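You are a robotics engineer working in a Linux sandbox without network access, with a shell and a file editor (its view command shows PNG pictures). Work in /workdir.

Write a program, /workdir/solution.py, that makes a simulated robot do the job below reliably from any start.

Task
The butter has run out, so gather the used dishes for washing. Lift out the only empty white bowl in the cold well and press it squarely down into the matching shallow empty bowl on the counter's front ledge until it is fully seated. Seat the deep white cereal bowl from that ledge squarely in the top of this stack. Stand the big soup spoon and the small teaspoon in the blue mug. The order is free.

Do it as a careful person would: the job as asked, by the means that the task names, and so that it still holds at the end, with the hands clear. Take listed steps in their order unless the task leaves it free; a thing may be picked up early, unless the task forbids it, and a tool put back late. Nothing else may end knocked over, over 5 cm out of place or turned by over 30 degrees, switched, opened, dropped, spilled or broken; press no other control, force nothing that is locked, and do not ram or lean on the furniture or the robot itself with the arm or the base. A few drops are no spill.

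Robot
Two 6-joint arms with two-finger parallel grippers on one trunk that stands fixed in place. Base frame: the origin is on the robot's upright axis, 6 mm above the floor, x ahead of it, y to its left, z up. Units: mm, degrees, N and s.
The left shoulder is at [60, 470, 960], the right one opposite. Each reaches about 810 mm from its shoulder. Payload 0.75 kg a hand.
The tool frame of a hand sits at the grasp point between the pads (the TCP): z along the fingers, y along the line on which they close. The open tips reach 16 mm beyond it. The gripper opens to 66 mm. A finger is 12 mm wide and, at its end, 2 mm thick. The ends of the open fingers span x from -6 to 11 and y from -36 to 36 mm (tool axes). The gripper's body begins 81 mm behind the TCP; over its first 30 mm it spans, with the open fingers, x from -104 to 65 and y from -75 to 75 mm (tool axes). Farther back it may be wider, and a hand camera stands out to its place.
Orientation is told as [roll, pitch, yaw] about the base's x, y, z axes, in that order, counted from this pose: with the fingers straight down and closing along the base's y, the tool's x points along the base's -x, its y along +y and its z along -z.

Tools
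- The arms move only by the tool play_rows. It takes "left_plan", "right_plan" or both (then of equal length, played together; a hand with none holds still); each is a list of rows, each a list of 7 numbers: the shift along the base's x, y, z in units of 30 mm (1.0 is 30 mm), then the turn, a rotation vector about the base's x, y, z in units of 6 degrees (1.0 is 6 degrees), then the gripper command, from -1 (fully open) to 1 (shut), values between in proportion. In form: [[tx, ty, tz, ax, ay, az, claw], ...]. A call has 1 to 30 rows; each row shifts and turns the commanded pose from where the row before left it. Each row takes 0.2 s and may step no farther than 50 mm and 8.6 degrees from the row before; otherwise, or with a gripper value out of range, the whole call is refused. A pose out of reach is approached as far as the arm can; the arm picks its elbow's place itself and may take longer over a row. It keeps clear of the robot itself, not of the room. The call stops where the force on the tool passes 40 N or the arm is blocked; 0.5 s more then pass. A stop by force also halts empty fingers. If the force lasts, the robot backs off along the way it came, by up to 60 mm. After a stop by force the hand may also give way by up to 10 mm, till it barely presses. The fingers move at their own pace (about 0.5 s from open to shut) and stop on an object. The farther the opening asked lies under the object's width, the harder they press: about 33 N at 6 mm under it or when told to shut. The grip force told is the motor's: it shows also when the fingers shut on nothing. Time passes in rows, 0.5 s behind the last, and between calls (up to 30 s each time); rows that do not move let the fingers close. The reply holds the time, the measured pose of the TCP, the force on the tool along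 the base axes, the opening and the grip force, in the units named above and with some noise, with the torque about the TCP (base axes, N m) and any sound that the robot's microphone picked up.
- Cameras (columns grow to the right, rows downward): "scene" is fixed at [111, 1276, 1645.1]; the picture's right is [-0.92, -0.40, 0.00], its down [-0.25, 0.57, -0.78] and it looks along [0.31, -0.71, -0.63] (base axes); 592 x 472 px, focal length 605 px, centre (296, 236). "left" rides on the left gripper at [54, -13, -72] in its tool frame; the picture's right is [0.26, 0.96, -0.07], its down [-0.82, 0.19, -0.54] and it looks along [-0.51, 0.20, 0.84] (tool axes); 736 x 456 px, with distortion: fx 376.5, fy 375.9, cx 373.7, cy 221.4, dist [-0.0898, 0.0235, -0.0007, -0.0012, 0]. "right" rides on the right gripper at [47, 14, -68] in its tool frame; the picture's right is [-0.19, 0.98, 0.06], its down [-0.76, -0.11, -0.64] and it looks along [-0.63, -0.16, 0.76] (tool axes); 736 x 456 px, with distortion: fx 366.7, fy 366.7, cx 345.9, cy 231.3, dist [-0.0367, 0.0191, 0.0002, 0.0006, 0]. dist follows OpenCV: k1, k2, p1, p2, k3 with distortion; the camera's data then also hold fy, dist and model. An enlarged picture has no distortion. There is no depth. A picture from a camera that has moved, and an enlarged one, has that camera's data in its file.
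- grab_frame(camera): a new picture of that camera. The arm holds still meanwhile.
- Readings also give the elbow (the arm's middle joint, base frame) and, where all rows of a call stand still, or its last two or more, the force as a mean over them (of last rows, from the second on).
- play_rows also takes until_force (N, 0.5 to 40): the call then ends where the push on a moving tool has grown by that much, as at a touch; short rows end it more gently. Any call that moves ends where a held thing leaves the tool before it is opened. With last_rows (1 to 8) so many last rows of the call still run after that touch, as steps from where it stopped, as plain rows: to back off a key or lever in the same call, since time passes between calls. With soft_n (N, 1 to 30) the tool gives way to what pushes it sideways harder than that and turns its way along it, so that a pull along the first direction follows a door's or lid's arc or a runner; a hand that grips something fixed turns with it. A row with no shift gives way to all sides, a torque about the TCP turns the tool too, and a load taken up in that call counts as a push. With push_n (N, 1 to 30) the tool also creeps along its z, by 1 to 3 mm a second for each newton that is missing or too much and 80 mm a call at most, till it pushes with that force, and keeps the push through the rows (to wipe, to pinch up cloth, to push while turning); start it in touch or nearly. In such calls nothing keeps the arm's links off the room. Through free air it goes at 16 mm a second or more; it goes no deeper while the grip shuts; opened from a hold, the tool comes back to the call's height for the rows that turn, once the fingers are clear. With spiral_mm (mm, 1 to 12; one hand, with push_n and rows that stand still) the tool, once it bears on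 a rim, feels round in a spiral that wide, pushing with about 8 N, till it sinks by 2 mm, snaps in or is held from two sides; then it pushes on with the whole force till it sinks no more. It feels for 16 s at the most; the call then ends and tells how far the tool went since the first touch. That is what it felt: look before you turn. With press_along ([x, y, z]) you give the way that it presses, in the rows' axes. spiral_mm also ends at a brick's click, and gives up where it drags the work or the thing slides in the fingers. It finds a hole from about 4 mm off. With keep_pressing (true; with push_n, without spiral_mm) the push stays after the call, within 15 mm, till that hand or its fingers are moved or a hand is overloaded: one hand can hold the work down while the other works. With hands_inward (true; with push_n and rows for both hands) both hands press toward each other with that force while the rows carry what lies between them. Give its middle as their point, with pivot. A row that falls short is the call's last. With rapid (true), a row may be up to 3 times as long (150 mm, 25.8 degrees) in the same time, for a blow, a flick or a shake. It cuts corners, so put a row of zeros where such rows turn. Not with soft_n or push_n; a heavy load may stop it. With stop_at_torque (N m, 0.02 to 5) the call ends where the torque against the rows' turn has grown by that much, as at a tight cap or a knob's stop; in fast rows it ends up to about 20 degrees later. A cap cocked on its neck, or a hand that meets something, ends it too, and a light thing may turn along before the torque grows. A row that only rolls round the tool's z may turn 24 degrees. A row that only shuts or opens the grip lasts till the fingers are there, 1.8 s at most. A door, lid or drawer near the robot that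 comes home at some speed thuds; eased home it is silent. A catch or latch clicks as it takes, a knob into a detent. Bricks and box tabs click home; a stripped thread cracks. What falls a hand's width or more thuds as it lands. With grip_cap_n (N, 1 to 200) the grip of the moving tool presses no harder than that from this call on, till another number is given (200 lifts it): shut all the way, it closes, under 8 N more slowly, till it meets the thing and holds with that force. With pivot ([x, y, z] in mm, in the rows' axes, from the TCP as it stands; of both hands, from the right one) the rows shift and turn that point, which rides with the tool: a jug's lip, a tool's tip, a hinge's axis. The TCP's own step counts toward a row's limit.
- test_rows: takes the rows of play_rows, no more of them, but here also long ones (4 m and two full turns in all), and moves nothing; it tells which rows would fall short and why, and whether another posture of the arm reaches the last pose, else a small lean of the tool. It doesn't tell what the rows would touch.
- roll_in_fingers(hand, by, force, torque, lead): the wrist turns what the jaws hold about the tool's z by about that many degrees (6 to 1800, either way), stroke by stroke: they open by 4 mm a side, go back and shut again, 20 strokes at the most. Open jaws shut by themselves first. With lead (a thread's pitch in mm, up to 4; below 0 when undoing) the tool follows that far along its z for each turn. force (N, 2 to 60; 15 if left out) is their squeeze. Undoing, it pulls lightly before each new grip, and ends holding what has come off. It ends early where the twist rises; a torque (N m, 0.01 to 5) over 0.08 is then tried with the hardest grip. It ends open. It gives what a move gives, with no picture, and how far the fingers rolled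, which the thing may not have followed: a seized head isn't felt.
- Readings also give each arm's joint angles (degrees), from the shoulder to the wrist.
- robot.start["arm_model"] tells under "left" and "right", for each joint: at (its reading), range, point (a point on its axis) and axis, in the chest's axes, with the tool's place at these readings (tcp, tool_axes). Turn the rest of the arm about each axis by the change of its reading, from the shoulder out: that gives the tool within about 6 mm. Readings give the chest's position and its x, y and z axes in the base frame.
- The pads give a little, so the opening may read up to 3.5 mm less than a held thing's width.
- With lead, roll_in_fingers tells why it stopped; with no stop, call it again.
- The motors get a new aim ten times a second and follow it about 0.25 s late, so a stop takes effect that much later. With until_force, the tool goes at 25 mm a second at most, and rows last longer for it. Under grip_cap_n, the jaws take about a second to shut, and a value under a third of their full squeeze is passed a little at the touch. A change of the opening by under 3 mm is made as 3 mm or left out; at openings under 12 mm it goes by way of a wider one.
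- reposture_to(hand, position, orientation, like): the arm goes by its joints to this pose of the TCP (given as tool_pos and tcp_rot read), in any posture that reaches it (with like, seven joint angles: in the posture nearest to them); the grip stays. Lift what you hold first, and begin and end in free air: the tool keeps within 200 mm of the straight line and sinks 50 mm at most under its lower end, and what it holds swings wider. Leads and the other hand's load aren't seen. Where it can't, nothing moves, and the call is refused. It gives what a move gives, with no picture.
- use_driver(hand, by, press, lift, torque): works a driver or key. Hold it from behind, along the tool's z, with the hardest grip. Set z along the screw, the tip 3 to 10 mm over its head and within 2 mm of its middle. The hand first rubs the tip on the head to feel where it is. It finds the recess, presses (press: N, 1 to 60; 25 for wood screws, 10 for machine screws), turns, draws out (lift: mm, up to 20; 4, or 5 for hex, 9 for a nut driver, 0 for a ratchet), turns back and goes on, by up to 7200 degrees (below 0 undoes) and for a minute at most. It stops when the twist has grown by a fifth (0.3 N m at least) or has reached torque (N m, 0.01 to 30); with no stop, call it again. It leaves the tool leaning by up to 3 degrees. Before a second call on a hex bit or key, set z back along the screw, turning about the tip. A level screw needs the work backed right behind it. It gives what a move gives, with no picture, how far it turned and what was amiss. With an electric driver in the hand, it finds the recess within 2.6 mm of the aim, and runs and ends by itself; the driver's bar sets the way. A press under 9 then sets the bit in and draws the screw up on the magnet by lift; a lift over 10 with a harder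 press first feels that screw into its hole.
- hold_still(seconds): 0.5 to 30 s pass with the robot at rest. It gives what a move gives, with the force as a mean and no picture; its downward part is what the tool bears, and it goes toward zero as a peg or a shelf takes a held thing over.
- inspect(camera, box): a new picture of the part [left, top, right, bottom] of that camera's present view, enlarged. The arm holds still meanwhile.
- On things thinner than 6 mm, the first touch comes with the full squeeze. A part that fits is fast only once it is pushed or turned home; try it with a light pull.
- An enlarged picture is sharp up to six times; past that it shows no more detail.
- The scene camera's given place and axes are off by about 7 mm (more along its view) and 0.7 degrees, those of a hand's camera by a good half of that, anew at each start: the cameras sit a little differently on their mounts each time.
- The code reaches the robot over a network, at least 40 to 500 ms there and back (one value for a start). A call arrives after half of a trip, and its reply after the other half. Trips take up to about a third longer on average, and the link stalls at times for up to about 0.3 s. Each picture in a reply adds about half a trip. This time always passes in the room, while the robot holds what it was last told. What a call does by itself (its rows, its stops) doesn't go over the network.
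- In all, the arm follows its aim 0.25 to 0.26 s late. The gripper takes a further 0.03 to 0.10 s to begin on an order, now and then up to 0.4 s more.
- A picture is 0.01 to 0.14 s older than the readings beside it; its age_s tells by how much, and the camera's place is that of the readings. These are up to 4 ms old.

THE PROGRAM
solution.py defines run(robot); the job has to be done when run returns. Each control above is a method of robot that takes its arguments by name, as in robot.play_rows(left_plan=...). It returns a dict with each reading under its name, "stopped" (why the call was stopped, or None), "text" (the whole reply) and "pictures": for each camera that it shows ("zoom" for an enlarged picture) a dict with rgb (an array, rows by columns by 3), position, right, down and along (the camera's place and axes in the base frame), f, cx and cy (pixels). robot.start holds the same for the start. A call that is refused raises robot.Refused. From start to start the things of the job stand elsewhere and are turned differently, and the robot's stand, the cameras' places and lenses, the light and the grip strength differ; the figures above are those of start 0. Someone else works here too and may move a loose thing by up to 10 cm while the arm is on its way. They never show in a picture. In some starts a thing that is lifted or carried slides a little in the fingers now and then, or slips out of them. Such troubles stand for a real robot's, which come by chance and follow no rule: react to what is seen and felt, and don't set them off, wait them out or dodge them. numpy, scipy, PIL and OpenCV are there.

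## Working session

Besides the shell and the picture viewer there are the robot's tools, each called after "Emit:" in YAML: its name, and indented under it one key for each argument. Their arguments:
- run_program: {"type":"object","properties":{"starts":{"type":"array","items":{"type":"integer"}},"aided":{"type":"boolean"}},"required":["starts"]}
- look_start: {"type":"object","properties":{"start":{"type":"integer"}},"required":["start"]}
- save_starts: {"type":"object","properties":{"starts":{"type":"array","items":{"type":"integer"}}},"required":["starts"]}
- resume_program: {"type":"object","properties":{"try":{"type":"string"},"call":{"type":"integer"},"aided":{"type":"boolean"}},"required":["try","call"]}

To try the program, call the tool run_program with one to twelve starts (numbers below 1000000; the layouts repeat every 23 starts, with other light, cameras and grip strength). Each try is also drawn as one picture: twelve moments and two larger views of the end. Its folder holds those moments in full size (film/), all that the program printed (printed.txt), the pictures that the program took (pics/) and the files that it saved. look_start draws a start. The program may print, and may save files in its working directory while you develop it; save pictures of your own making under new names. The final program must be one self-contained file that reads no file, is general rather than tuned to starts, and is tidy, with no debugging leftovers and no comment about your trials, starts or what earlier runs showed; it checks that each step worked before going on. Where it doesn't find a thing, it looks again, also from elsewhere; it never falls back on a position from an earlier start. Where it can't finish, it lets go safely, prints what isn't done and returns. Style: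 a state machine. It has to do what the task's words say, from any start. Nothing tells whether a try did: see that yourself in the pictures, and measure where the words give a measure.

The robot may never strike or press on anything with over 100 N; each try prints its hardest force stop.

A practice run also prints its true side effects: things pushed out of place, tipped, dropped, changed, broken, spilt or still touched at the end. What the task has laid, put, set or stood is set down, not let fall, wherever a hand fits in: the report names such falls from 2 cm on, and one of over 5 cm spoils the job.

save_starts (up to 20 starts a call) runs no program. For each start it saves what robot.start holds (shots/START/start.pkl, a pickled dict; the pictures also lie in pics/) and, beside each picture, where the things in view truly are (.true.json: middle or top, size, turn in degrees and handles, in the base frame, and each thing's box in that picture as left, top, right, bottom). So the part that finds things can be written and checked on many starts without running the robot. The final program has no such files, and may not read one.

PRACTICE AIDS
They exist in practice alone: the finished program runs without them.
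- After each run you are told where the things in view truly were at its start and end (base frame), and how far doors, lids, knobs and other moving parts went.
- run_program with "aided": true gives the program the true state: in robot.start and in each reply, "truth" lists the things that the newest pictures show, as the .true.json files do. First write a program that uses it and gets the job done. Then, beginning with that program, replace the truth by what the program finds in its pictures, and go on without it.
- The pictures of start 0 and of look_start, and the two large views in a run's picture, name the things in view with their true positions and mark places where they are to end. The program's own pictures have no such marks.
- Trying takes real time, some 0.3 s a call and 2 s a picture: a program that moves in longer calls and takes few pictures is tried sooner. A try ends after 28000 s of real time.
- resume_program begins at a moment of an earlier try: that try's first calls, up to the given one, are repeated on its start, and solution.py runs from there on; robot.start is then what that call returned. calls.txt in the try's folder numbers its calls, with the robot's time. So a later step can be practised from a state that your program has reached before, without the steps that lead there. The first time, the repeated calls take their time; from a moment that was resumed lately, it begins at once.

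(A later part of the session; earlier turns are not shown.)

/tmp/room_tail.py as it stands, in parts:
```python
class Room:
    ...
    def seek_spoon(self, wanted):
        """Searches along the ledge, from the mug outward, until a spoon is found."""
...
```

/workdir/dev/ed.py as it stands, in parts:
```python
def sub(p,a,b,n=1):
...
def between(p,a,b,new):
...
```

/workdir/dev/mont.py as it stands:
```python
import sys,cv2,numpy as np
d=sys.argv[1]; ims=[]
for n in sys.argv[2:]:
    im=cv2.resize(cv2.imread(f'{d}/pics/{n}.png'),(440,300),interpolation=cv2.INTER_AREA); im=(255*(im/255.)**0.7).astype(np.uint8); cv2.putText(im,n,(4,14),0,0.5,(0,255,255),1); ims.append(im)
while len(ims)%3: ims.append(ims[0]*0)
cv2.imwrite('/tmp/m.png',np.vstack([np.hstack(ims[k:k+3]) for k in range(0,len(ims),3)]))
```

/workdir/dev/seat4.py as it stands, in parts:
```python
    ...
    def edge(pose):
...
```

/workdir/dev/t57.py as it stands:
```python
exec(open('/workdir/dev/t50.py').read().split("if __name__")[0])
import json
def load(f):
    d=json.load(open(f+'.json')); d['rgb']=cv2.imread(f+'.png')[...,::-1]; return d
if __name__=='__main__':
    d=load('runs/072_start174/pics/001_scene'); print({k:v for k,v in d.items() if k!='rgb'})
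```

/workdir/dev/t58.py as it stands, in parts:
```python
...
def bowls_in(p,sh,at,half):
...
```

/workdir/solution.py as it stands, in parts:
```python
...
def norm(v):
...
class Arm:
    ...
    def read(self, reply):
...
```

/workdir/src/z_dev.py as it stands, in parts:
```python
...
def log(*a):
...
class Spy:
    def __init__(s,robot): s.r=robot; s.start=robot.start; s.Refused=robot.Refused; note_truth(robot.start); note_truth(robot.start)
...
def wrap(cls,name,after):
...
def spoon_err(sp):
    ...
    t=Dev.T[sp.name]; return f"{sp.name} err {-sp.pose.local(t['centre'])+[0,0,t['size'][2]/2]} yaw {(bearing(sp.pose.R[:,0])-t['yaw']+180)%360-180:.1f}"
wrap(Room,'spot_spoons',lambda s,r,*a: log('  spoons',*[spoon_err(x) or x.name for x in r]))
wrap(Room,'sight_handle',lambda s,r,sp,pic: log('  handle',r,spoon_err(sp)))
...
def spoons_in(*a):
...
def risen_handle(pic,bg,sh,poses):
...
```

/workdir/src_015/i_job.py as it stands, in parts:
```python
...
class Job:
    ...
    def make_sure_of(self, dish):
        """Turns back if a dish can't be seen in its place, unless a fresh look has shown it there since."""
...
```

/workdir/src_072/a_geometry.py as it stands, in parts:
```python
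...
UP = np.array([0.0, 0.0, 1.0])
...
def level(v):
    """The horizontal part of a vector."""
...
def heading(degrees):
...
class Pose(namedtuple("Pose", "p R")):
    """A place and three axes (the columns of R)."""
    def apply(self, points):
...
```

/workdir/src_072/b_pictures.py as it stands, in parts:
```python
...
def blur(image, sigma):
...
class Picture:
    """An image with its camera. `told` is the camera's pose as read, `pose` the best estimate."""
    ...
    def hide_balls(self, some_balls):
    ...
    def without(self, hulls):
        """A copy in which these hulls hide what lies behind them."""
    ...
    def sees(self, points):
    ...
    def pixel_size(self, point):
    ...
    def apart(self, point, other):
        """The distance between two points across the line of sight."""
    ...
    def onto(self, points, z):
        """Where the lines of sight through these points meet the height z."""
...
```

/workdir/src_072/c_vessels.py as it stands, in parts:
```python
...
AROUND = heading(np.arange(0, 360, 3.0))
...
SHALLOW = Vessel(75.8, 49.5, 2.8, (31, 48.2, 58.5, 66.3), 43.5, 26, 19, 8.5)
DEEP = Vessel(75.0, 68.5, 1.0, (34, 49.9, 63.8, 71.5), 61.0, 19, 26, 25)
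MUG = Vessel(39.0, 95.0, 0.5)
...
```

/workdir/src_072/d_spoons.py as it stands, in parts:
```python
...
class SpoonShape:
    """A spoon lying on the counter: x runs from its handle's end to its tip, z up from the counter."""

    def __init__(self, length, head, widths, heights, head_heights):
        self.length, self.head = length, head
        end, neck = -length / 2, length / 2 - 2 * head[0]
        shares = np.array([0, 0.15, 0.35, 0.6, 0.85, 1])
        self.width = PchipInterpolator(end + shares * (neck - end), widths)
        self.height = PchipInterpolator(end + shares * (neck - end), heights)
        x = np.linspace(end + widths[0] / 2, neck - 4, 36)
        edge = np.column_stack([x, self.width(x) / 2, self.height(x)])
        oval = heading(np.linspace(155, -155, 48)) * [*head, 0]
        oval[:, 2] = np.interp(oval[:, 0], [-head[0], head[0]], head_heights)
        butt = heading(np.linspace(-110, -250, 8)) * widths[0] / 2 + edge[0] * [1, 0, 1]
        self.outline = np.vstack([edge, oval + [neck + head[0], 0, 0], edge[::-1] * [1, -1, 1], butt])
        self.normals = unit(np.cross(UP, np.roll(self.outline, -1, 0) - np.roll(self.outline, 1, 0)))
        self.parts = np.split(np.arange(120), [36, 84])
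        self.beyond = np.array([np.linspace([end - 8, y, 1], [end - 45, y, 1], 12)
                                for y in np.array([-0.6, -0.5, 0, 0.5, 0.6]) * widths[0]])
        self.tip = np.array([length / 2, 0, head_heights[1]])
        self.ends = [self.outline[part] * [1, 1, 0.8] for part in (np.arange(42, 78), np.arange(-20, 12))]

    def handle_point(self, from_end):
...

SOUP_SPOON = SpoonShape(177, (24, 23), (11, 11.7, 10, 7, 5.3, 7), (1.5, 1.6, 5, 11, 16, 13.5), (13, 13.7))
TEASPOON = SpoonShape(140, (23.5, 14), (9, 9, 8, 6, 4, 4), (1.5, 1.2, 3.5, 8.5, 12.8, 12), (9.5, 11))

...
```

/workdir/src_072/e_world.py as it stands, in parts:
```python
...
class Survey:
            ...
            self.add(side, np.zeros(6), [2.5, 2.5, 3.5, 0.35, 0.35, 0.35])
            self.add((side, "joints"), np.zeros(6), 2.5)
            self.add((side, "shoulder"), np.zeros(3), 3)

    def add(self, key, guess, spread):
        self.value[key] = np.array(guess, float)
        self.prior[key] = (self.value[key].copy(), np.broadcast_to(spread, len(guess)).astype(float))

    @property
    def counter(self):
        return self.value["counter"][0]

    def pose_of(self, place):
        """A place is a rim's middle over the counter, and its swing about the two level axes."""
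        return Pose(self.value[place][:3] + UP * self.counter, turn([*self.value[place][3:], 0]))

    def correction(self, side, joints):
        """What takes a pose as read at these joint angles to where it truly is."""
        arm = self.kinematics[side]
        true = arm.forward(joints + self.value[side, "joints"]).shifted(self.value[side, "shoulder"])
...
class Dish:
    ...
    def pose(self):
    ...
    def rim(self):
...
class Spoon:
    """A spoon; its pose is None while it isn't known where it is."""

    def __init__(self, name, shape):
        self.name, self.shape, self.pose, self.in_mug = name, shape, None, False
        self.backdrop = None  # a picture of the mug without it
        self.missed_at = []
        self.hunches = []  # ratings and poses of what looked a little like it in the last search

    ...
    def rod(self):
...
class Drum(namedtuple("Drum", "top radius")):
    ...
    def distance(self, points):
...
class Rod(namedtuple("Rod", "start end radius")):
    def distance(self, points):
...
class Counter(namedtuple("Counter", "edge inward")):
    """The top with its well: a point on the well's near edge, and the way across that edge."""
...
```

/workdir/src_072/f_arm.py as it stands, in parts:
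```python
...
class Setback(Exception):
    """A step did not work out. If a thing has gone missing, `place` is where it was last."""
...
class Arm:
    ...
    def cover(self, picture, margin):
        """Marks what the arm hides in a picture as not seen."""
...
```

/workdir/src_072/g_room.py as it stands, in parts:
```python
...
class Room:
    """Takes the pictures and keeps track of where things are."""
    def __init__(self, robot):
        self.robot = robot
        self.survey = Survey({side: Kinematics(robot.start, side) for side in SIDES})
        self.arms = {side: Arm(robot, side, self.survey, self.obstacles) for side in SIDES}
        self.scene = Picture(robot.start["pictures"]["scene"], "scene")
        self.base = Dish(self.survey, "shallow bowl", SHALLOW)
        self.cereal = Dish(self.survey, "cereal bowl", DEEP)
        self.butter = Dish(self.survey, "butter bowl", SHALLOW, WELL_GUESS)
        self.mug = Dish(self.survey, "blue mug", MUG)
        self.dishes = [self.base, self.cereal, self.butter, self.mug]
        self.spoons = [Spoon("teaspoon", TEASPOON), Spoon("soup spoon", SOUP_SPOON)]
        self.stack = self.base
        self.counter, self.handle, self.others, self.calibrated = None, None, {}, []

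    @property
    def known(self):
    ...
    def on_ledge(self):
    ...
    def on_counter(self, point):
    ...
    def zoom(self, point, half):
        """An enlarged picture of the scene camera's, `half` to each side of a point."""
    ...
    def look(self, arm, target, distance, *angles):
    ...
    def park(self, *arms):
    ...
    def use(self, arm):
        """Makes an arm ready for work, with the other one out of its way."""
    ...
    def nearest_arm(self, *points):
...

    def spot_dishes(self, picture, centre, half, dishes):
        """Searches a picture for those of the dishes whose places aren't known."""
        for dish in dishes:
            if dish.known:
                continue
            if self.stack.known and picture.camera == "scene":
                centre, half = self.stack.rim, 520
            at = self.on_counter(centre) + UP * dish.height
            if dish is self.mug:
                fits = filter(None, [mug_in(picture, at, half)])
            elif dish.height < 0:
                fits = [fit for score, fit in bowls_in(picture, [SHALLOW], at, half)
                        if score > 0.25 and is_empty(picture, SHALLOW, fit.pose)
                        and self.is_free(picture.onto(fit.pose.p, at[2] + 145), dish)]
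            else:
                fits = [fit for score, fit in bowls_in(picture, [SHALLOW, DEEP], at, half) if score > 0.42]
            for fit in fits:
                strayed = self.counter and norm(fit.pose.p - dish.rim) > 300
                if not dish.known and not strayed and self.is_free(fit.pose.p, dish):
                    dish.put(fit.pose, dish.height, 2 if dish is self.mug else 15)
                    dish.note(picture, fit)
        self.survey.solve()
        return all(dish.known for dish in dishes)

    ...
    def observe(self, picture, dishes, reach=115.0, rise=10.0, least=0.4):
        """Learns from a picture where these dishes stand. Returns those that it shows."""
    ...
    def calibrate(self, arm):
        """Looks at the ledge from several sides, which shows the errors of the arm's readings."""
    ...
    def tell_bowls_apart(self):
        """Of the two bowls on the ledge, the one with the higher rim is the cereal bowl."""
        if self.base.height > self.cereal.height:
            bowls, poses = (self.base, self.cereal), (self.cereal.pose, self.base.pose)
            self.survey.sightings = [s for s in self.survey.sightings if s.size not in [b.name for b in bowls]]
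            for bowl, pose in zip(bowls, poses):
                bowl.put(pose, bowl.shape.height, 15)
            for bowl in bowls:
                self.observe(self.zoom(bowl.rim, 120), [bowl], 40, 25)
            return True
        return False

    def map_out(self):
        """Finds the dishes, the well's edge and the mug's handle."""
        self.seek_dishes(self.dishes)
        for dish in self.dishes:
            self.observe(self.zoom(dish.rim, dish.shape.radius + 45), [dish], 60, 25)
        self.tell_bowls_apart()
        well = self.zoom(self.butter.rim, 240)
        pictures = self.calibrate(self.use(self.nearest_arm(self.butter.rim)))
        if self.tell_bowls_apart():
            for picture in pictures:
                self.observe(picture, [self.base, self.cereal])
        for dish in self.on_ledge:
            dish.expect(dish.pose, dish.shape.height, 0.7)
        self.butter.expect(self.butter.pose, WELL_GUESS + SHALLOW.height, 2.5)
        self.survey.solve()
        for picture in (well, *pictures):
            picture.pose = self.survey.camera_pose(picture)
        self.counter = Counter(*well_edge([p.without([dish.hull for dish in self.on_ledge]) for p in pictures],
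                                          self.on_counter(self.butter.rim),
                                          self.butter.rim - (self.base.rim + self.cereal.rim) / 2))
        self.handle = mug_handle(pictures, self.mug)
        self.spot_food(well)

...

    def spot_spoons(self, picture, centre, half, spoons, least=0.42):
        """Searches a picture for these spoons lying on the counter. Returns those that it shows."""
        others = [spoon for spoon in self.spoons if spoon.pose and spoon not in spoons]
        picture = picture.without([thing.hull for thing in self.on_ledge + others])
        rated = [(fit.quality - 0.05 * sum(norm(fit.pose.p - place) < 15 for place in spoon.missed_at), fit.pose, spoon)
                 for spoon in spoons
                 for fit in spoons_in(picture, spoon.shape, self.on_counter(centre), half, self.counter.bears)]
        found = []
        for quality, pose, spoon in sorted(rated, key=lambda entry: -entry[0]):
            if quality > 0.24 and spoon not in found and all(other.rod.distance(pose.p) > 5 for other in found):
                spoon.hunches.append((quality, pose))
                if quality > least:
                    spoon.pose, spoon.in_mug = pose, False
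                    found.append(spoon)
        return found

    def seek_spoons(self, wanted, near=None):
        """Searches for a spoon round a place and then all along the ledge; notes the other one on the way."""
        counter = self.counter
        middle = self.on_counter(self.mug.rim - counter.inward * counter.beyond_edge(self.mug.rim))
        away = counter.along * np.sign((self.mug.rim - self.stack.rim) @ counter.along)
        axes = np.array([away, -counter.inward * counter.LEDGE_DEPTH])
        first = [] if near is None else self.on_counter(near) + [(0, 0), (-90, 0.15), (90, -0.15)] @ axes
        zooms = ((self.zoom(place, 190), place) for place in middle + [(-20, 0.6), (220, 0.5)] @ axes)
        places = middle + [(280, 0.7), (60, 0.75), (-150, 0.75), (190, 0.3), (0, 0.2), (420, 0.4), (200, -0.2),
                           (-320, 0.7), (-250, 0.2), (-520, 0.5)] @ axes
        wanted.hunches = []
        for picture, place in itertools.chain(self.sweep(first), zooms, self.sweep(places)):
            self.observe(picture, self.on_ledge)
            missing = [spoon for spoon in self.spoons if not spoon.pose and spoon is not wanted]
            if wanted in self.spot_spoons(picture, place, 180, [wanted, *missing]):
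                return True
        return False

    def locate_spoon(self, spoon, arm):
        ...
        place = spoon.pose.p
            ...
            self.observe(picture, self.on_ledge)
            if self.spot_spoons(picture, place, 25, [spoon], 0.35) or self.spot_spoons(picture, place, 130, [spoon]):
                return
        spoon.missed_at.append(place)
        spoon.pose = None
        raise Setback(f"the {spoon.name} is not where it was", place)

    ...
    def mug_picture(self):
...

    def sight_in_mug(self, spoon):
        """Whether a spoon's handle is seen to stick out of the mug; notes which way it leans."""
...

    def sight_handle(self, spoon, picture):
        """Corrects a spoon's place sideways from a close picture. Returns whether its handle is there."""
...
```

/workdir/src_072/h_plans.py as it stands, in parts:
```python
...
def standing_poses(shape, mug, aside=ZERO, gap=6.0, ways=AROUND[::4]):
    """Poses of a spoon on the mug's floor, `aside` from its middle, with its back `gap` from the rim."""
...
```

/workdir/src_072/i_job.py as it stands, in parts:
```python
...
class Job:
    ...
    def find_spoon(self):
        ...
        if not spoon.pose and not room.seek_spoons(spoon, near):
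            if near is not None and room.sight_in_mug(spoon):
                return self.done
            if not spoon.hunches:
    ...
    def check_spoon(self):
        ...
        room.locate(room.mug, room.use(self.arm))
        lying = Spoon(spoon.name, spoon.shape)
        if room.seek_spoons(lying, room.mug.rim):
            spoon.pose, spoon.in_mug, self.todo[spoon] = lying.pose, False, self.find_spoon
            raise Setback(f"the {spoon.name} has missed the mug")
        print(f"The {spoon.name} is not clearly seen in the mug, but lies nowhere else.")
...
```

Emit:
resume_program:
  try: "072_start171"
  call: 40
  aided: true

```text
start 171: the program crashed; ended at 61 s after 1 calls; force stops 0; side effects: butter bowl is still touched; picture: runs/077_start171/film.png
truly, at the start (base frame, mm): butter bowl middle [611.0, -325.0, 789.0], turned -96.0 degrees; spare bowl top [402.0, -355.0, 904.0], turned -99.0 degrees; cereal bowl middle [422.0, -171.0, 932.0], turned -127.0 degrees; butter bowl top [611.0, -325.0, 770.0], turned -96.0 degrees; soup spoon middle [416.0, -848.0, 907.0], turned 90.0 degrees; teaspoon middle [312.0, -413.0, 905.0], turned -80.0 degrees; mug middle [317.0, -567.0, 945.0], turned -150.0 degrees; spare bowl middle [402.0, -355.0, 923.0], turned -99.0 degrees; side plate middle [374.0, 311.0, 939.0], turned -41.0 degrees; side plate middle [374.0, 311.0, 932.0], turned -46.0 degrees; side plate middle [374.0, 311.0, 926.0], turned -34.0 degrees; side plate middle [374.0, 311.0, 920.0], turned -34.0 degrees; side plate middle [374.0, 311.0, 914.0], turned -40.0 degrees; side plate middle [374.0, 311.0, 908.0], turned -54.0 degrees; side plate middle [660.0, 453.0, 908.0], turned -93.0 degrees; foil lid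 middle [558.0, -514.0, 825.0], its own corners [[530.0, -517.0, 827.0], [566.0, -543.0, 834.0], [587.0, -511.0, 823.0], [551.0, -488.0, 817.0]], 100% lying open
truly, at the end (base frame, mm): butter bowl middle [617.0, -309.0, 809.0], turned -94.0 degrees; spare bowl top [402.0, -354.0, 904.0], turned -99.0 degrees; cereal bowl middle [422.0, -171.0, 932.0], turned -127.0 degrees; soup spoon middle [416.0, -848.0, 907.0], turned 90.0 degrees; teaspoon middle [312.0, -413.0, 905.0], turned -80.0 degrees; serving fork middle [591.0, -173.0, 781.0], turned -110.0 degrees; ham slice middle [642.0, -148.0, 769.0], its own corners [[598.0, -169.0, 764.0], [626.0, -204.0, 766.0], [694.0, -172.0, 767.0], [686.0, -127.0, 767.0]], 76% lying open; foil lid middle [769.0, -287.0, 794.0], its own corners [[752.0, -261.0, 794.0], [748.0, -312.0, 795.0], [786.0, -312.0, 794.0], [788.0, -263.0, 794.0]], 100% lying open; herb quark tub middle [769.0, -287.0, 779.0], turned -93.0 degrees; foil lid middle [764.0, -343.0, 794.0], its own corners [[747.0, -318.0, 794.0], [742.0, -369.0, 795.0], [780.0, -369.0, 794.0], [783.0, -320.0, 794.0]], 100% lying open; butter platter middle [620.0, -395.0, 770.0], turned -93.0 degrees; foil lid middle [810.0, -291.0, 794.0], its own corners [[793.0, -265.0, 794.0], [789.0, -316.0, 795.0], [827.0, -316.0, 794.0], [829.0, -267.0, 794.0]], 100% lying open; herb quark tub middle [810.0, -291.0, 779.0], turned -92.0 degrees; serving fork middle [779.0, -158.0, 779.0], turned -132.0 degrees; cheese slice middle [792.0, -177.0, 765.0], its own corners [[747.0, -146.0, 767.0], [744.0, -208.0, 767.0], [839.0, -207.0, 764.0], [841.0, -147.0, 764.0]], 100% lying open; foil lid middle [763.0, -398.0, 794.0], its own corners [[747.0, -373.0, 794.0], [742.0,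 -424.0, 795.0], [780.0, -424.0, 794.0], [783.0, -375.0, 794.0]], 100% lying open
{'right_tool_pos': [643.9, -257.7, 853.5], 'right_tcp_rot': [-7.6, -19.7, -18.9], 'right_finger_gap': 4.8, 'right_grasp_force': 23.9, 'right_force': [-0.9, -0.8, -11.4], 'right_moment': [0.19, -0.39, 0.08]} None
{'centre': [617.0, -309.0, 809.0], 'tilt': 24, 'foot_top_z': [751.0, 867.0]}
{'right_tool_pos': None, 'right_tcp_rot': None, 'right_finger_gap': None, 'right_grasp_force': None, 'right_force': None, 'right_moment': None} None
{'centre': [617.0, -309.0, 809.0], 'tilt': 24, 'foot_top_z': [752.0, 867.0]}
Traceback (most recent call last):
  File "solution.py", line 10, in run
    p=r['pictures']['scene']; d=np.array(r['right_tool_pos'])-p['position']; u=p['cx']+p['f']*(d@p['right'])/(d@p['along']); v=p['cy']+p['f']*(d@p['down'])/(d@p['along'])
                                         ~^^^^^^^^^^^^^^^^^^
KeyError: 'right_tool_pos'
```

Emit:
resume_program:
  try: "072_start171"
  call: 42
  aided: true

```text
start 171: the program crashed; ended at 65 s after 1 calls; force stops 1, the hardest at 40 N; side effects: butter bowl is still touched; picture: runs/078_start171/film.png
truly, at the start (base frame, mm): butter bowl middle [611.0, -325.0, 789.0], turned -96.0 degrees; spare bowl top [402.0, -355.0, 904.0], turned -99.0 degrees; cereal bowl middle [422.0, -171.0, 932.0], turned -127.0 degrees; butter bowl top [611.0, -325.0, 770.0], turned -96.0 degrees; soup spoon middle [416.0, -848.0, 907.0], turned 90.0 degrees; teaspoon middle [312.0, -413.0, 905.0], turned -80.0 degrees; mug middle [317.0, -567.0, 945.0], turned -150.0 degrees; spare bowl middle [402.0, -355.0, 923.0], turned -99.0 degrees; side plate middle [374.0, 311.0, 939.0], turned -41.0 degrees; side plate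 middle [374.0, 311.0, 932.0], turned -46.0 degrees; side plate middle [374.0, 311.0, 926.0], turned -34.0 degrees; side plate middle [374.0, 311.0, 920.0], turned -34.0 degrees; side plate middle [374.0, 311.0, 914.0], turned -40.0 degrees; side plate middle [374.0, 311.0, 908.0], turned -54.0 degrees; side plate middle [660.0, 453.0, 908.0], turned -93.0 degrees; foil lid middle [558.0, -514.0, 825.0], its own corners [[530.0, -517.0, 827.0], [566.0, -543.0, 834.0], [587.0, -511.0, 823.0], [551.0, -488.0, 817.0]], 100% lying open
truly, at the end (base frame, mm): butter bowl middle [629.0, -309.0, 930.0], turned -90.0 degrees; spare bowl top [402.0, -354.0, 904.0], turned -99.0 degrees; cereal bowl middle [422.0, -171.0, 932.0], turned -127.0 degrees; soup spoon middle [416.0, -848.0, 907.0], turned 90.0 degrees; teaspoon middle [312.0, -413.0, 905.0], turned -80.0 degrees; foil lid middle [769.0, -287.0, 794.0], its own corners [[752.0, -261.0, 794.0], [748.0, -312.0, 795.0], [786.0, -312.0, 794.0], [788.0, -263.0, 794.0]], 100% lying open; serving fork middle [591.0, -173.0, 781.0], turned -110.0 degrees; foil lid middle [764.0, -343.0, 794.0], its own corners [[747.0, -318.0, 794.0], [742.0, -369.0, 795.0], [780.0, -369.0, 794.0], [783.0, -320.0, 794.0]], 100% lying open; herb quark tub middle [769.0, -287.0, 779.0], turned -93.0 degrees; ham slice middle [642.0, -148.0, 769.0], its own corners [[598.0, -169.0, 764.0], [626.0, -204.0, 766.0], [694.0, -172.0, 767.0], [686.0, -127.0, 767.0]], 76% lying open; herb quark tub middle [764.0, -343.0, 779.0], turned -93.0 degrees; foil lid middle [810.0, -291.0, 794.0], its own corners [[793.0, -265.0, 794.0], [789.0, -316.0, 795.0], [827.0, -316.0, 794.0], [829.0, -267.0, 794.0]], 100% lying open; butter platter middle [620.0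, -395.0, 770.0], turned -93.0 degrees; foil lid middle [763.0, -398.0, 794.0], its own corners [[747.0, -373.0, 794.0], [742.0, -424.0, 795.0], [780.0, -424.0, 794.0], [783.0, -375.0, 794.0]], 100% lying open; foil lid middle [806.0, -346.0, 794.0], its own corners [[790.0, -321.0, 794.0], [785.0, -372.0, 795.0], [823.0, -371.0, 794.0], [825.0, -322.0, 794.0]], 100% lying open; herb quark tub middle [810.0, -291.0, 779.0], turned -92.0 degrees
{'right_tool_pos': [648.7, -259.4, 979.8], 'right_tcp_rot': [-1.9, -27.1, -21.0], 'right_finger_gap': 4.6, 'right_grasp_force': 23.9, 'right_force': [5.4, 3.3, 4.0], 'right_moment': [-0.11, 0.23, -0.13]} stopped in row 6 (right hand): the force on the tool passed its limit at 40 N (the readings are from after the stop); the commanded pose is now the measured one
{'centre': [629.0, -309.0, 930.0], 'tilt': 30, 'foot_top_z': [859.0, 1000.0]}
{'right_tool_pos': None, 'right_tcp_rot': None, 'right_finger_gap': None, 'right_grasp_force': None, 'right_force': None, 'right_moment': None} None
{'centre': [629.0, -309.0, 930.0], 'tilt': 30, 'foot_top_z': [859.0, 1000.0]}
Traceback (most recent call last):
  File "solution.py", line 10, in run
    p=r['pictures']['scene']; d=np.array(r['right_tool_pos'])-p['position']; u=p['cx']+p['f']*(d@p['right'])/(d@p['along']); v=p['cy']+p['f']*(d@p['down'])/(d@p['along'])
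                                         ~^^^^^^^^^^^^^^^^^^
KeyError: 'right_tool_pos'
```

```bash
cd /workdir; cp solution_067.py solution.py; rm -rf /tmp/pk; mkdir -p /tmp/pk/pics; for d in $(ls -d runs/* | tail -3); do for f in $(ls $d/pics/*_zoom.png | tail -1) $(ls $d/pics/*_right.png | tail -1); do cp $f /tmp/pk/pics/$(basename $f .png | cut -c5-)_$(basename $d | cut -c1-3).png; done; done; python dev/mont.py /tmp/pk $(ls /tmp/pk/pics | sed 's/.png//')
```

```text
ls: cannot access 'runs/076_start171/pics/*_zoom.png': No such file or directory
ls: cannot access 'runs/076_start171/pics/*_right.png': No such file or directory
ls: cannot access 'runs/077_start171/pics/*_zoom.png': No such file or directory
ls: cannot access 'runs/077_start171/pics/*_right.png': No such file or directory
ls: cannot access 'runs/078_start171/pics/*_zoom.png': No such file or directory
ls: cannot access 'runs/078_start171/pics/*_right.png': No such file or directory
Traceback (most recent call last):
  File "/workdir/dev/mont.py", line 6, in <module>
    cv2.imwrite('/tmp/m.png',np.vstack([np.hstack(ims[k:k+3]) for k in range(0,len(ims),3)]))
                             ~~~~~~~~~^^^^^^^^^^^^^^^^^^^^^^^^^^^^^^^^^^^^^^^^^^^^^^^^^^^^^^
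ValueError: need at least one array to concatenate
```

View /tmp/m.png

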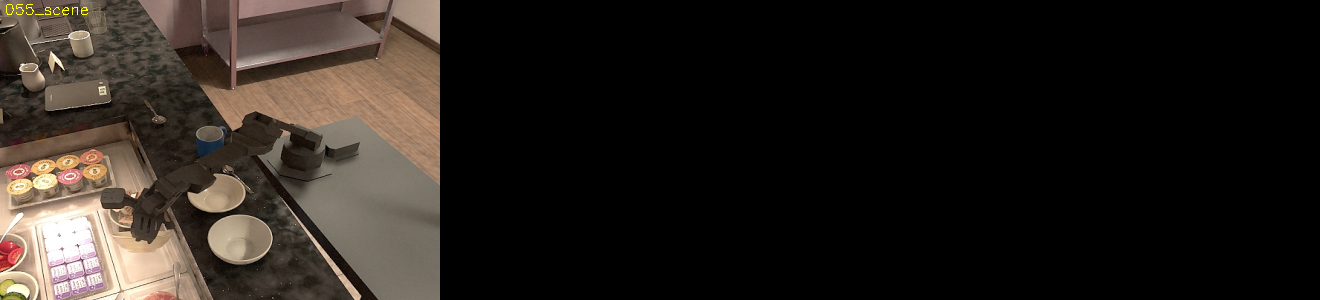

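```bash
cd /workdir; md5sum solution.py; python - <<'E'
import glob,re,numpy as np
n=0; rows=[]
for f in sorted(glob.glob('runs/0[2-7]*/log.txt')):
    t=open(f).read()
    if 'INJECTED' in t: continue
    item=''
    for l in t.split('\n'):
        if l.startswith('STATE'): st=l.split()[1]; item=l.split()[2]; n+= st=='take_bowl'
        m=re.match(r'\s+held_bowl \(array\(\[(.*)\]\), np.float64\(([\d.]+)\)',l)
        if m:
            d=np.array([float(x) for x in m[1].split(',')]); a=float(m[2])
            if np.linalg.norm(d)>22: rows.append(f'{f[5:-8]} {item} {d} {a}')
        if 'held_bowl None' in l: rows.append(f'{f[5:-8]} {item} NOFIT')
        if 'lost its hold' in l and item in('butter','cereal'): rows.append(f'{f[5:-8]} {item} LOST in {st}')
        if l.startswith('STATE regrip'): rows.append(f'{f[5:-8]} {item} WEDGED')
print(n,len(rows)); print('\n'.join(rows[-70:]))
E
```

```text
02c7435590bb0353a821583927682043  solution.py
246 32
020_start57 butter LOST in take_bowl
021_start67 butter LOST in take_bowl
021_start67 butter LOST in take_bowl
026_start77 butter LOST in take_bowl
026_start77 butter LOST in carry_bowl
032_start96 butter LOST in take_bowl
034_start88 butter LOST in take_bowl
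035_start78 cereal LOST in take_bowl
035_start94 butter LOST in take_bowl
035_start96 butter [ 7.9  8.5 25.3] 17.8
035_start99 butter LOST in take_bowl
038_start93 butter LOST in take_bowl
038_start93 cereal LOST in take_bowl
038_start96 butter LOST in take_bowl
038_start96 cereal LOST in take_bowl
038_start97 butter LOST in take_bowl
038_start97 cereal LOST in take_bowl
039_start88 butter WEDGED
039_start88 butter WEDGED
039_start88 cereal WEDGED
039_start88 cereal WEDGED
039_start96 butter LOST in take_bowl
039_start96 butter WEDGED
039_start96 cereal WEDGED
039_start96 cereal WEDGED
044_start82 butter LOST in carry_bowl
055_start135 butter LOST in carry_bowl
055_start156 butter LOST in carry_bowl
060_start75 cereal [ 0.4 -7.8 20.8] 16.2
060_start89 butter LOST in carry_bowl
063_start78 butter LOST in take_bowl
066_start135 butter LOST in take_bowl
```

Emit:
save_starts:
  starts: [1002,1025,1048,1071,1094,1117,1000,1001,1003,1004,1005,1006,1007,1008,1009,1010,1011,1012,1013,1014]

```text
shots/1002: start.pkl, pics/000_scene.true.json, pics/000_right.true.json, pics/000_left.true.json
shots/1025: start.pkl, pics/000_scene.true.json, pics/000_right.true.json, pics/000_left.true.json
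shots/1048: start.pkl, pics/000_scene.true.json, pics/000_right.true.json, pics/000_left.true.json
shots/1071: start.pkl, pics/000_scene.true.json, pics/000_right.true.json, pics/000_left.true.json
shots/1094: start.pkl, pics/000_scene.true.json, pics/000_right.true.json, pics/000_left.true.json
shots/1117: start.pkl, pics/000_scene.true.json, pics/000_right.true.json, pics/000_left.true.json
shots/1000: start.pkl, pics/000_scene.true.json, pics/000_right.true.json, pics/000_left.true.json
shots/1001: start.pkl, pics/000_scene.true.json, pics/000_right.true.json, pics/000_left.true.json
shots/1003: start.pkl, pics/000_scene.true.json, pics/000_right.true.json, pics/000_left.true.json
shots/1004: start.pkl, pics/000_scene.true.json, pics/000_right.true.json, pics/000_left.true.json
shots/1005: start.pkl, pics/000_scene.true.json, pics/000_right.true.json, pics/000_left.true.json
shots/1006: start.pkl, pics/000_scene.true.json, pics/000_right.true.json, pics/000_left.true.json
shots/1007: start.pkl, pics/000_scene.true.json, pics/000_right.true.json, pics/000_left.true.json
shots/1008: start.pkl, pics/000_scene.true.json, pics/000_right.true.json, pics/000_left.true.json
shots/1009: start.pkl, pics/000_scene.true.json, pics/000_right.true.json, pics/000_left.true.json
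shots/1010: start.pkl, pics/000_scene.true.json, pics/000_right.true.json, pics/000_left.true.json
shots/1011: start.pkl, pics/000_scene.true.json, pics/000_right.true.json, pics/000_left.true.json
shots/1012: start.pkl, pics/000_scene.true.json, pics/000_right.true.json, pics/000_left.true.json
shots/1013: start.pkl, pics/000_scene.true.json, pics/000_right.true.json, pics/000_left.true.json
shots/1014: start.pkl, pics/000_scene.true.json, pics/000_right.true.json, pics/000_left.true.json
```

```bash
cd /workdir; cat > dev/t59.py <<'E'
exec(open('/workdir/dev/t57.py').read().split("if __name__=='__main__':\n    d=")[0])
import os
from multiprocessing import Pool
def truths():
    if os.path.exists('dev/truths.pkl'): return pickle.load(open('dev/truths.pkl','rb'))
    T={}
    for d in sorted(glob.glob('runs/0[2-7]*')):
        fs=sorted(glob.glob(d+'/k*_look_round_?.pkl'))
        if fs:
            st=int(d.split('start')[1])%23
            for n,t in pickle.load(open(fs[-1],'rb'))['T'].items(): T.setdefault(st,{}).setdefault(n,t)
    pickle.dump(T,open('dev/truths.pkl','wb')); return T
TR=truths()
def rim_of(st,n):
    t=TR[st%23][n]; f=np.array([*t['centre'][:2],t['foot_top_z'][1]])
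    return f-18.4*heading(t['yaw'])*(n=='mug')
firsts={}
for f in sorted(glob.glob('runs/0*/pics/000_scene.png')+glob.glob('shots/*/pics/000_scene.png')):
    st=int(f.split('/')[1].split('start')[-1]); firsts[st]=f[:-4]
def one(st):
    pic=Picture(load(firsts[st]),'scene'); true=[rim_of(st,n) for n in('spare bowl','cereal bowl')]
    rows=[]
    for at,half in ((np.array([500,0,949.5]),1000),(level(true[0])+UP*968.5,520)):
        rows.append([(s,f.support,f.pose.p[2]-true[0][2],int(np.argmin([pic.apart(f.pose.p,t) for t in true]+[40]))) for s,f in bowls_in(pic,[SHALLOW,DEEP],at,half)])
    return st,rows
if __name__=='__main__':
    with Pool(2) as p: res=p.map(one,sorted(firsts))
    pickle.dump(res,open('/tmp/first.pkl','wb'))
    print(len(res))
    for k in (0,1):
        A=np.array([(*r,st) for st,rows in res for r in rows[k]])
        for c in (0,1,2):
            B=A[A[:,3]==c]; print(k,c,len(B),'score',np.percentile(B[:,0],[0,2,10,50,90,98,100]).round(2).tolist(),'z',np.percentile(B[:,2],[0,2,50,98,100]))
        print([(int(r[4]),round(r[0],2),round(r[1],2),round(r[2])) for r in A.tolist() if r[3]==2 and r[0]>0.42])
    dz=[[r[2] for r in rows[1] if r[3]==1][0]-[r[2] for r in rows[0] if r[3]==0][0] for st,rows in res if any(r[3]==1 for r in rows[1]) and any(r[3]==0 for r in rows[0])]
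    print('dz',np.percentile(dz,[0,2,10,50,90,98,100]))
E
time python dev/t59.py
```

```text
202
0 0 202 score [0.49, 0.56, 0.6, 0.68, 0.73, 0.76, 0.76] z [-31.  -23.1   1.8  19.9  30. ]
0 1 204 score [0.18, 0.45, 0.52, 0.62, 0.68, 0.72, 0.73] z [-52.4   0.6  22.7  41.8  45.3]
0 2 1077 score [0.18, 0.19, 0.2, 0.23, 0.29, 0.32, 0.46] z [-63.3 -52.6 -12.7  47.   65.8]
[(57, 0.46, 0.87, 36)]
1 0 202 score [0.49, 0.55, 0.59, 0.68, 0.74, 0.76, 0.77] z [-26.  -22.5   1.9  19.2  31.6]
1 1 203 score [0.21, 0.48, 0.53, 0.61, 0.69, 0.71, 0.73] z [-20.5   2.4  22.8  41.5  46.2]
1 2 988 score [0.17, 0.18, 0.19, 0.22, 0.28, 0.32, 0.56] z [-44.1 -31.3   1.9  64.6  77.8]
[(28, 0.51, 0.85, 70), (57, 0.5, 0.87, 47), (174, 0.56, 0.86, 70)]
dz [-16.3   8.7  12.6  20.2  27.6  36.2  51.7]
real	1m47.109s
user	3m10.620s
sys	0m13.947s
```

```bash
cd /workdir; cat > dev/t60.py <<'E'
exec(open('/workdir/dev/t59.py').read().split("def one(st)")[0])
dirs={}
for d in sorted(glob.glob('runs/0[2-7]*')):
    if all(os.path.exists(f'{d}/pics/{n}.png') for n in ('001_scene','002_zoom','003_zoom','006_zoom')): dirs[int(d.split('start')[1])]=d
def one(st):
    out=[]
    for n in ('002_zoom','003_zoom'):
        pic=Picture(load(f'{dirs[st]}/pics/{n}'),'scene'); true=[rim_of(st,n) for n in('spare bowl','cereal bowl')]
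        ray=pic.pose.apply(np.array([*((pic.size/2-pic.middle)/pic.focal),1])*100)
        at=pic.onto(ray,1005 if (st,n)==(174,'003_zoom') else true[0][2]+10)
        fs=bowls_in(pic,[SHALLOW,DEEP],at,50)
        out.append((st,int(np.argmin([pic.apart(at,t) for t in true]+[60])),*((fs[0][0],fs[0][1].support,fs[0][1].seen) if fs else (0,0,0))))
    return out
with Pool(2) as p: A=np.array(sum(p.map(one,sorted(dirs)),[]))
np.set_printoptions(precision=2)
for c in (0,1,2):
    B=A[A[:,1]==c]; print(c,len(B),np.percentile(B[:,2],[0,2,10,50,100]),np.percentile(B[:,3],[0,2,10,50,100]))
    print(B[np.argsort(B[:,3])[:5]])
E
time python dev/t60.py
```

```text
0 141 [0.49 0.54 0.58 0.66 0.73] [0.73 0.8  0.86 1.   1.  ]
[[100.     0.     0.49   0.73   1.  ]
 [111.     0.     0.55   0.78   1.  ]
 [ 77.     0.     0.6    0.78   1.  ]
 [139.     0.     0.58   0.81   1.  ]
 [121.     0.     0.58   0.82   1.  ]]
1 140 [0.51 0.53 0.56 0.61 0.69] [0.72 0.83 0.91 0.99 1.  ]
[[ 59.     1.     0.53   0.72   1.  ]
 [149.     1.     0.57   0.79   1.  ]
 [175.     1.     0.55   0.81   1.  ]
 [ 27.     1.     0.54   0.83   1.  ]
 [167.     1.     0.6    0.85   1.  ]]
2 1 [0.61 0.61 0.61 0.61 0.61] [0.73 0.73 0.73 0.73 0.73]
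[[174.     2.     0.61   0.73   1.  ]]
real	0m7.739s
user	0m12.952s
sys	0m0.766s
```

```bash
cd /workdir; python - <<'E'
import sys; sys.path.insert(0,'dev')
from ed import *
sub('g_room.py','''        self.counter, self.handle, self.others, self.calibrated = None, None, {}, []
''','''        self.counter, self.handle, self.others, self.calibrated = None, None, {}, []
        self.mistaken = []  # where the scene camera has seemed to show a bowl that isn't there
''')
sub('g_room.py','''                fits = [fit for score, fit in bowls_in(picture, [SHALLOW, DEEP], at, half) if score > 0.42]
''','''                fits = self.ledge_bowls_in(picture, at, half)
''')
sub('g_room.py','''    def spot_dishes(self''','''    def ledge_bowls_in(self, picture, centre, half):
        """Fits of bowls on the ledge, the likeliest first: a plate farther off looks like a bowl higher up."""
        def rating(score, fit):
            return score - sum(abs(fit.pose.p[2] - dish.rim[2]) for dish in self.on_ledge[:1]) / 300

        found = sorted(bowls_in(picture, [SHALLOW, DEEP], centre, half), key=lambda entry: -rating(*entry))
        return [fit for score, fit in found
                if score > 0.42 and all(self.scene.apart(fit.pose.p, place) > 40 for place in self.mistaken)]

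    def spot_dishes(self''')
sub('g_room.py','''            self.survey.sightings = [s for s in self.survey.sightings if s.size not in [b.name for b in bowls]]
            for bowl, pose in zip(bowls, poses):
''','''            for bowl, pose in zip(bowls, poses):
                bowl.forget()
''')
sub('g_room.py','''    def map_out(self):
''','''    def make_sure_of(self, bowl, arm):
        """Gives up a bowl's place if the scene camera alone shows it there."""
        cameras = {sighting.camera for sighting in self.survey.sightings if sighting.place == bowl.place}
        if arm.side not in cameras and not self.observe(self.look(arm, bowl.rim, 300), [bowl], 115, 30):
            self.mistaken.append(bowl.rim)
            bowl.forget()
            self.park(arm)
            raise Setback(f"the {bowl.name} is not where it seemed to be")

    def map_out(self):
''')
sub('g_room.py','''        well = self.zoom(self.butter.rim, 240)
        pictures = self.calibrate(self.use(self.nearest_arm(self.butter.rim)))
''','''        well, arm = self.zoom(self.butter.rim, 240), self.use(self.nearest_arm(self.butter.rim))
        pictures = self.calibrate(arm)
        for bowl in (self.base, self.cereal):
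            self.make_sure_of(bowl, arm)
''')
sub('e_world.py','''    @property
    def height(self):
        return self.survey.value[self.place][2]
''','''    def forget(self):
        self.known = False
        self.survey.sightings = [sighting for sighting in self.survey.sightings if sighting.size != self.name]

    @property
    def height(self):
        return self.survey.value[self.place][2]
''')
E
cat > dev/t61.py <<'E'
exec(open('/workdir/dev/t59.py').read().split("def one(st)")[0])
def one(st):
    r=R(); r.start=pickle.load(open(f'shots/{st if os.path.exists(f"shots/{st}") else st%23}/start.pkl','rb')); r.Refused=RuntimeError
    r.start['pictures']['scene']=load(firsts[st])
    room=Room(r); pic=Picture(load(firsts[st]),'scene')
    for a in room.arms.values(): a.cover(pic,5)
    room.spot_dishes(pic,np.array([500.,0,0]),1000,room.dishes)
    names=('spare bowl','cereal bowl','butter bowl','mug')
    return st,''.join('-' if not d.known else 'scbm?'[int(np.argmin([pic.apart(d.rim,rim_of(st,n)) for n in names]+[45]))] for d in room.dishes)
with Pool(2) as p: res=p.map(one,sorted(firsts))
import collections
print(collections.Counter(r for s,r in res)); print([(s,r) for s,r in res if r not in('scbm','csbm')])
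E
time python dev/t61.py
```

```text
Counter({'scbm': 157, 'csbm': 44, 'scb-': 1})
[(128, 'scb-')]
real	2m16.772s
user	4m15.002s
sys	0m12.153s
```

```bash
cd /workdir; cat > dev/t62.py <<'E'
exec(open('/workdir/dev/t59.py').read().split("def one(st)")[0])
def pic_from(k):
    p=Picture.__new__(Picture); p.__dict__.update(k['pic']); p.pose=Pose(*p.pose); p.told=Pose(*p.told); p.rgb=p.rgb.astype(np.float32); p.tone=np.sqrt(p.rgb+4); p.soft=blur(p.tone,0.7); p.free=p.free.astype(np.float32); return p
def one(f):
    k=pickle.load(open(f,'rb')); out=[]
    if not k.get('counter'): return out
    pic=pic_from(k); c=Counter(*k['counter'])
    hulls=[r+s.skin for n,r in k['rims'].items() for s in [MUG if n=='blue mug' else DEEP] if r[2]>c.edge[2]]
    pic=pic.without(hulls)
    for j,n in enumerate(('teaspoon','soup spoon')):
        t=k['T'].get(n)
        if not t or t['centre'][2]>c.edge[2]+25 or t['tilt']>30: continue
        p=level(np.array(t['centre']))+UP*c.edge[2]
        if not pic.sees(p[None])[0]: continue
        q=[max([f.quality for f in spoons_in(pic,sh,p,45,c.bears)],default=0) for sh in (TEASPOON,SOUP_SPOON)]
        out.append((j,pic.camera=='scene',pic.pixel_size(p),q[j],q[1-j],f))
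    return out
if __name__=='__main__':
    fs=sorted(glob.glob('runs/0[2-7]*/k*_find_spoon_?.pkl')); print(len(fs)); fs=fs[::max(len(fs)//420,1)]
    with Pool(2) as p: res=sum(p.map(one,fs),[])
    pickle.dump(res,open('/tmp/sp.pkl','wb'))
    np.set_printoptions(precision=2)
    for j in (0,1):
        for sc in (0,1):
            B=np.array([r[2:5] for r in res if r[0]==j and r[1]==sc and max(r[3:5])>0.35])
            print(j,sc,len(B),'own',np.percentile(B[:,1],[0,5,50]),'wrong',np.percentile(B[:,2],[50,90,98,100]),'diff',np.percentile(B[:,1]-B[:,2],[0,1,3,10,50]))
    for r in res:
        if r[4]>0.35 and r[4]>r[3]-0.03: print(r[0],r[1],np.array(r[2:5]),r[5][5:])
E
time python dev/t62.py
```

```text
1660
0 0 79 own [0.45 0.48 0.66] wrong [0.24 0.34 0.4  0.43] diff [0.12 0.16 0.19 0.33 0.41]
0 1 48 own [0.4  0.41 0.53] wrong [0.17 0.25 0.3  0.33] diff [0.18 0.19 0.22 0.29 0.38]
1 0 113 own [0.35 0.44 0.59] wrong [0.25 0.33 0.42 0.45] diff [0.   0.05 0.08 0.21 0.36]
1 1 82 own [0.32 0.38 0.6 ] wrong [0.22 0.31 0.37 0.5 ] diff [-0.03  0.04  0.09  0.16  0.37]
1 True [0.59 0.32 0.35] 023_start80/k152_find_spoon_s.pkl
1 False [1.05 0.42 0.42] 037_start96/k120_find_spoon_r.pkl
real	7m40.669s
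user	14m0.834s
sys	0m1.892s
```

```bash
cd /workdir; cat > dev/t63.py <<'E'
exec(open('/workdir/dev/t59.py').read().split("def one(st)")[0])
for n in ('147_zoom','150_left','152_left'):
    pic=Picture(load('runs/072_start175/pics/'+n),'scene')
    if 'zoom' in n: pic=pic.without([rim_of(175,'mug')+MUG.skin])
    for z in (895,905,915):
        p=np.array([347,143.,z])
        print(n,z,[round(float(max([f.quality for f in spoons_in(pic,sh,p,70,lambda g:np.ones(g.shape[:2],bool))],default=0)),2) for sh in (TEASPOON,SOUP_SPOON)])
E
python dev/t63.py; python dev/mont.py runs/072_start175 192_zoom $(ls runs/072_start175/pics/*_zoom.png | sed 's/.*\///; s/.png//' | tail -2)
```

```text
147_zoom 895 [0.39, 0.4]
147_zoom 905 [0.43, 0.38]
147_zoom 915 [0.43, 0.35]
150_left 895 [0.26, 0.52]
150_left 905 [0.28, 0.62]
150_left 915 [0.24, 0.5]
152_left 895 [0.28, 0.74]
152_left 905 [0.41, 0.79]
152_left 915 [0.35, 0.54]
```

View /tmp/m.png

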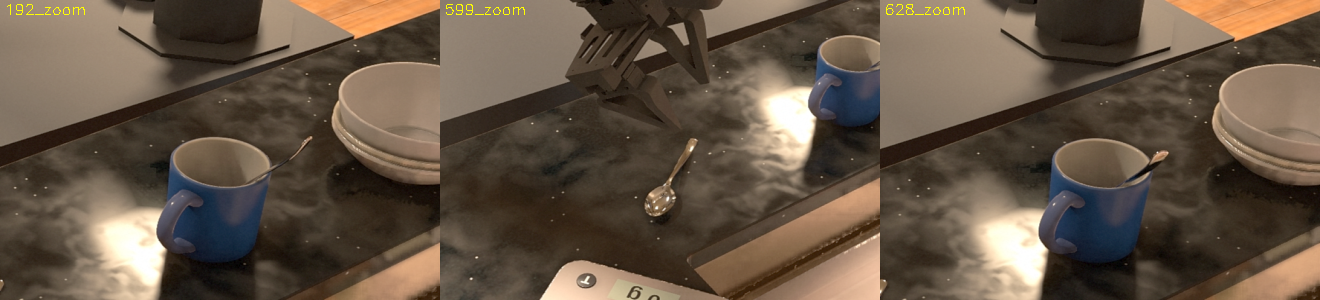

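```bash
cd /workdir; python - <<'E'
import sys; sys.path.insert(0,'dev')
from ed import *
sub('d_spoons.py','''    def __init__(self, length, head, widths, heights, head_heights):
        self.length, self.head = length, head
''','''    def __init__(self, name, length, head, widths, heights, head_heights):
        self.name, self.length, self.head = name, length, head
''')
sub('d_spoons.py','SpoonShape(177,','SpoonShape("soup spoon", 177,')
sub('d_spoons.py','SpoonShape(140,','SpoonShape("teaspoon", 140,')
sub('e_world.py','''    def __init__(self, name, shape):
        self.name, self.shape, self.pose, self.in_mug = name, shape, None, False
''','''    def __init__(self, shape):
        self.shape, self.pose, self.in_mug, self.lifted = shape, None, False, False
''')
sub('e_world.py','''    @property
    def hull(self):
        return self.pose.apply(self.shape.outline + 4''','''    @property
    def name(self):
        return self.shape.name

    @property
    def hull(self):
        return self.pose.apply(self.shape.outline + 4''')
sub('g_room.py','[Spoon("teaspoon", TEASPOON), Spoon("soup spoon", SOUP_SPOON)]','[Spoon(TEASPOON), Spoon(SOUP_SPOON)]')
between('g_room.py','''    def spot_spoons(self''','''    def seek_spoons''','''    def spot_spoon(self, picture, centre, half, wanted, least=0.42):
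        """Whether a picture shows a spoon lying on the counter; notes the other one if it shows that.

        If what lies there has the shape of the one in the mug, the two were mistaken for each other.
        """
        other = next(spoon for spoon in self.spoons if spoon is not wanted)
        placed = [spoon for spoon in self.spoons if spoon.in_mug or (spoon is other and spoon.pose)]
        picture = picture.without([thing.hull for thing in self.on_ledge + placed])
        fits = [(shape, fit) for shape in (wanted.shape, other.shape)
                for fit in spoons_in(picture, shape, self.on_counter(centre), half, self.counter.bears)]
        found = []
        for shape, fit in sorted(fits, key=lambda entry: -entry[1].quality - entry[0].length / 800):
            spoon = wanted if shape is wanted.shape or other.in_mug else other
            quality = fit.quality - 0.05 * sum(norm(fit.pose.p - place) < 15 for place in spoon.missed_at)
            if quality > 0.24 and spoon not in found and all(each.rod.distance(fit.pose.p) > 5 for each in found):
                spoon.hunches.append((quality, fit.pose))
                if quality > least:
                    if shape is not spoon.shape:
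                        wanted.shape, other.shape = other.shape, wanted.shape
                    spoon.pose, spoon.in_mug = fit.pose, False
                    found.append(spoon)
        return wanted in found

''')
sub('g_room.py','''            missing = [spoon for spoon in self.spoons if not spoon.pose and spoon is not wanted]
            if wanted in self.spot_spoons(picture, place, 180, [wanted, *missing]):
''','''            if self.spot_spoon(picture, place, 180, wanted):
''')
sub('g_room.py','''            if self.spot_spoons(picture, place, 25, [spoon], 0.35) or self.spot_spoons(picture, place, 130, [spoon]):
''','''            if self.spot_spoon(picture, place, 35, spoon, 0.35) or self.spot_spoon(picture, place, 130, spoon):
''')
sub('g_room.py','seek_spoons','seek_spoon',0)
sub('i_job.py','seek_spoons','seek_spoon',0)
between('g_room.py','''    def sight_in_mug(self''','''    def sight_handle''','''    def sight_in_mug(self, wanted):
        """Whether a spoon's handle is seen to stick out of the mug; notes which way it leans.

        If it hasn't been stood there, the handle of one that has must be seen beside it.
        """
        picture, seen = self.mug_picture(), {}
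        if not self.observe(picture, [self.mug]):
            return False
        ways = AROUND[AROUND @ wanted.pose.R[:, 2] < 0.5] if wanted.in_mug else AROUND
        for spoon in [wanted, *(other for other in self.spoons if other.in_mug and not wanted.in_mug)]:
            poses = [standing_poses(spoon.shape, self.mug, -slid * way, gap, [way])[0]
                     for way in ways for slid in range(-10, 31, 5) for gap in (-8, -2)]
            seen[spoon] = risen_handle(picture, spoon.backdrop, spoon.shape, poses)
            if not seen[spoon]:
                return False
            picture.hide_balls(np.array([[*seen[spoon].apply(spoon.shape.handle_point(k)), 8] for k in range(90)]))
        for spoon, pose in seen.items():
            spoon.pose, spoon.in_mug = pose, True
        return True

''')
sub('i_job.py','''            if near is not None and room.sight_in_mug(spoon):
''','''            if spoon.lifted and room.sight_in_mug(spoon):
''')
sub('i_job.py','''        spoon.pose = None
        return self.pick_up''','''        spoon.pose, spoon.lifted = None, True
        return self.pick_up''')
sub('i_job.py','''        lying = Spoon(spoon.name, spoon.shape)
        if room.seek_spoon(lying, room.mug.rim):
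            spoon.pose, spoon.in_mug, self.todo[spoon] = lying.pose, False, self.find_spoon
''','''        if room.seek_spoon(spoon, room.mug.rim):
            self.todo[spoon] = self.find_spoon
''')
for f in ('z_dev.py','../dev/z_dev_drop.py.txt','../dev/z_dev_plain.py.txt'):
    sub(f,"wrap(Room,'spot_spoons',lambda s,r,*a: log('  spoons',*[spoon_err(x) or x.name for x in r]))","wrap(Room,'spot_spoon',lambda s,r,*a: log('  spoons',r,*[spoon_err(x) or x.name for x in s.spoons if x.pose and not x.in_mug]))")
E
grep -n "jolted\|add_to_stack\|self.home\|nested_in\|self.stack\b.*=" src/[a-i]*.py; grep -n "\.name" src/[g-i]*.py | grep -v 'f"' | cut -c1-170
```

```text
src/c_vessels.py:31:    def nested_in(self, lower):
src/g_room.py:51:        self.stack = self.base
src/g_room.py:161:            if self.stack.known and picture.camera == "scene":
src/g_room.py:412:        seen = self.observe(picture.without([hull]), [self.stack], least=0.25)
src/g_room.py:415:    def add_to_stack(self, bowl):
src/g_room.py:416:        bowl.shape, bowl.fallen = bowl.shape.nested_in(self.stack.shape), False
src/g_room.py:418:        self.stack.known, self.stack = False, bowl
src/i_job.py:18:        self.doubted, self.fallbacks, self.jolted, self.stirs = [], [], False, 0
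src/i_job.py:19:        self.item = self.arm = self.grasp = self.held = self.place = self.rim_gap = self.home = self.missing_at = None
src/i_job.py:94:            self.jolted = room.stack is not room.base
src/i_job.py:114:        bowl.known, self.home = False, self.home if bowl.fallen else bowl.rim
src/i_job.py:120:        place = placing_pose(self.room, self.arm, self.held, all_round(self.home), self.room.stack, 45)
src/i_job.py:176:        self.room.add_to_stack(self.item)
src/i_job.py:189:        return self.rock_bowl if self.jolted else self.press_bowl
src/i_job.py:193:        self.jolted = False
src/g_room.py:68:        things = {dish.name: Drum(dish.rim, dish.shape.radius) for dish in self.known}
src/g_room.py:69:        things.update({spoon.name: spoon.rod for spoon in self.spoons if spoon.pose and spoon is not but})
src/g_room.py:191:        raise Setback("not found: " + ", ".join(dish.name for dish in dishes if not dish.known))
src/h_plans.py:37:        clearance = arm.clearance([pose, arm.raised(pose, 50)], obstacles, RIM_GAP, [dish.name, "food"]).min()
src/h_plans.py:62:    touching = [dish.name, "counter", *(spoon.name for spoon in room.spoons if spoon.in_mug and dish is room.mug)]
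src/i_job.py:399:        left = [item.name for item in self.todo if item is not self.room]
```

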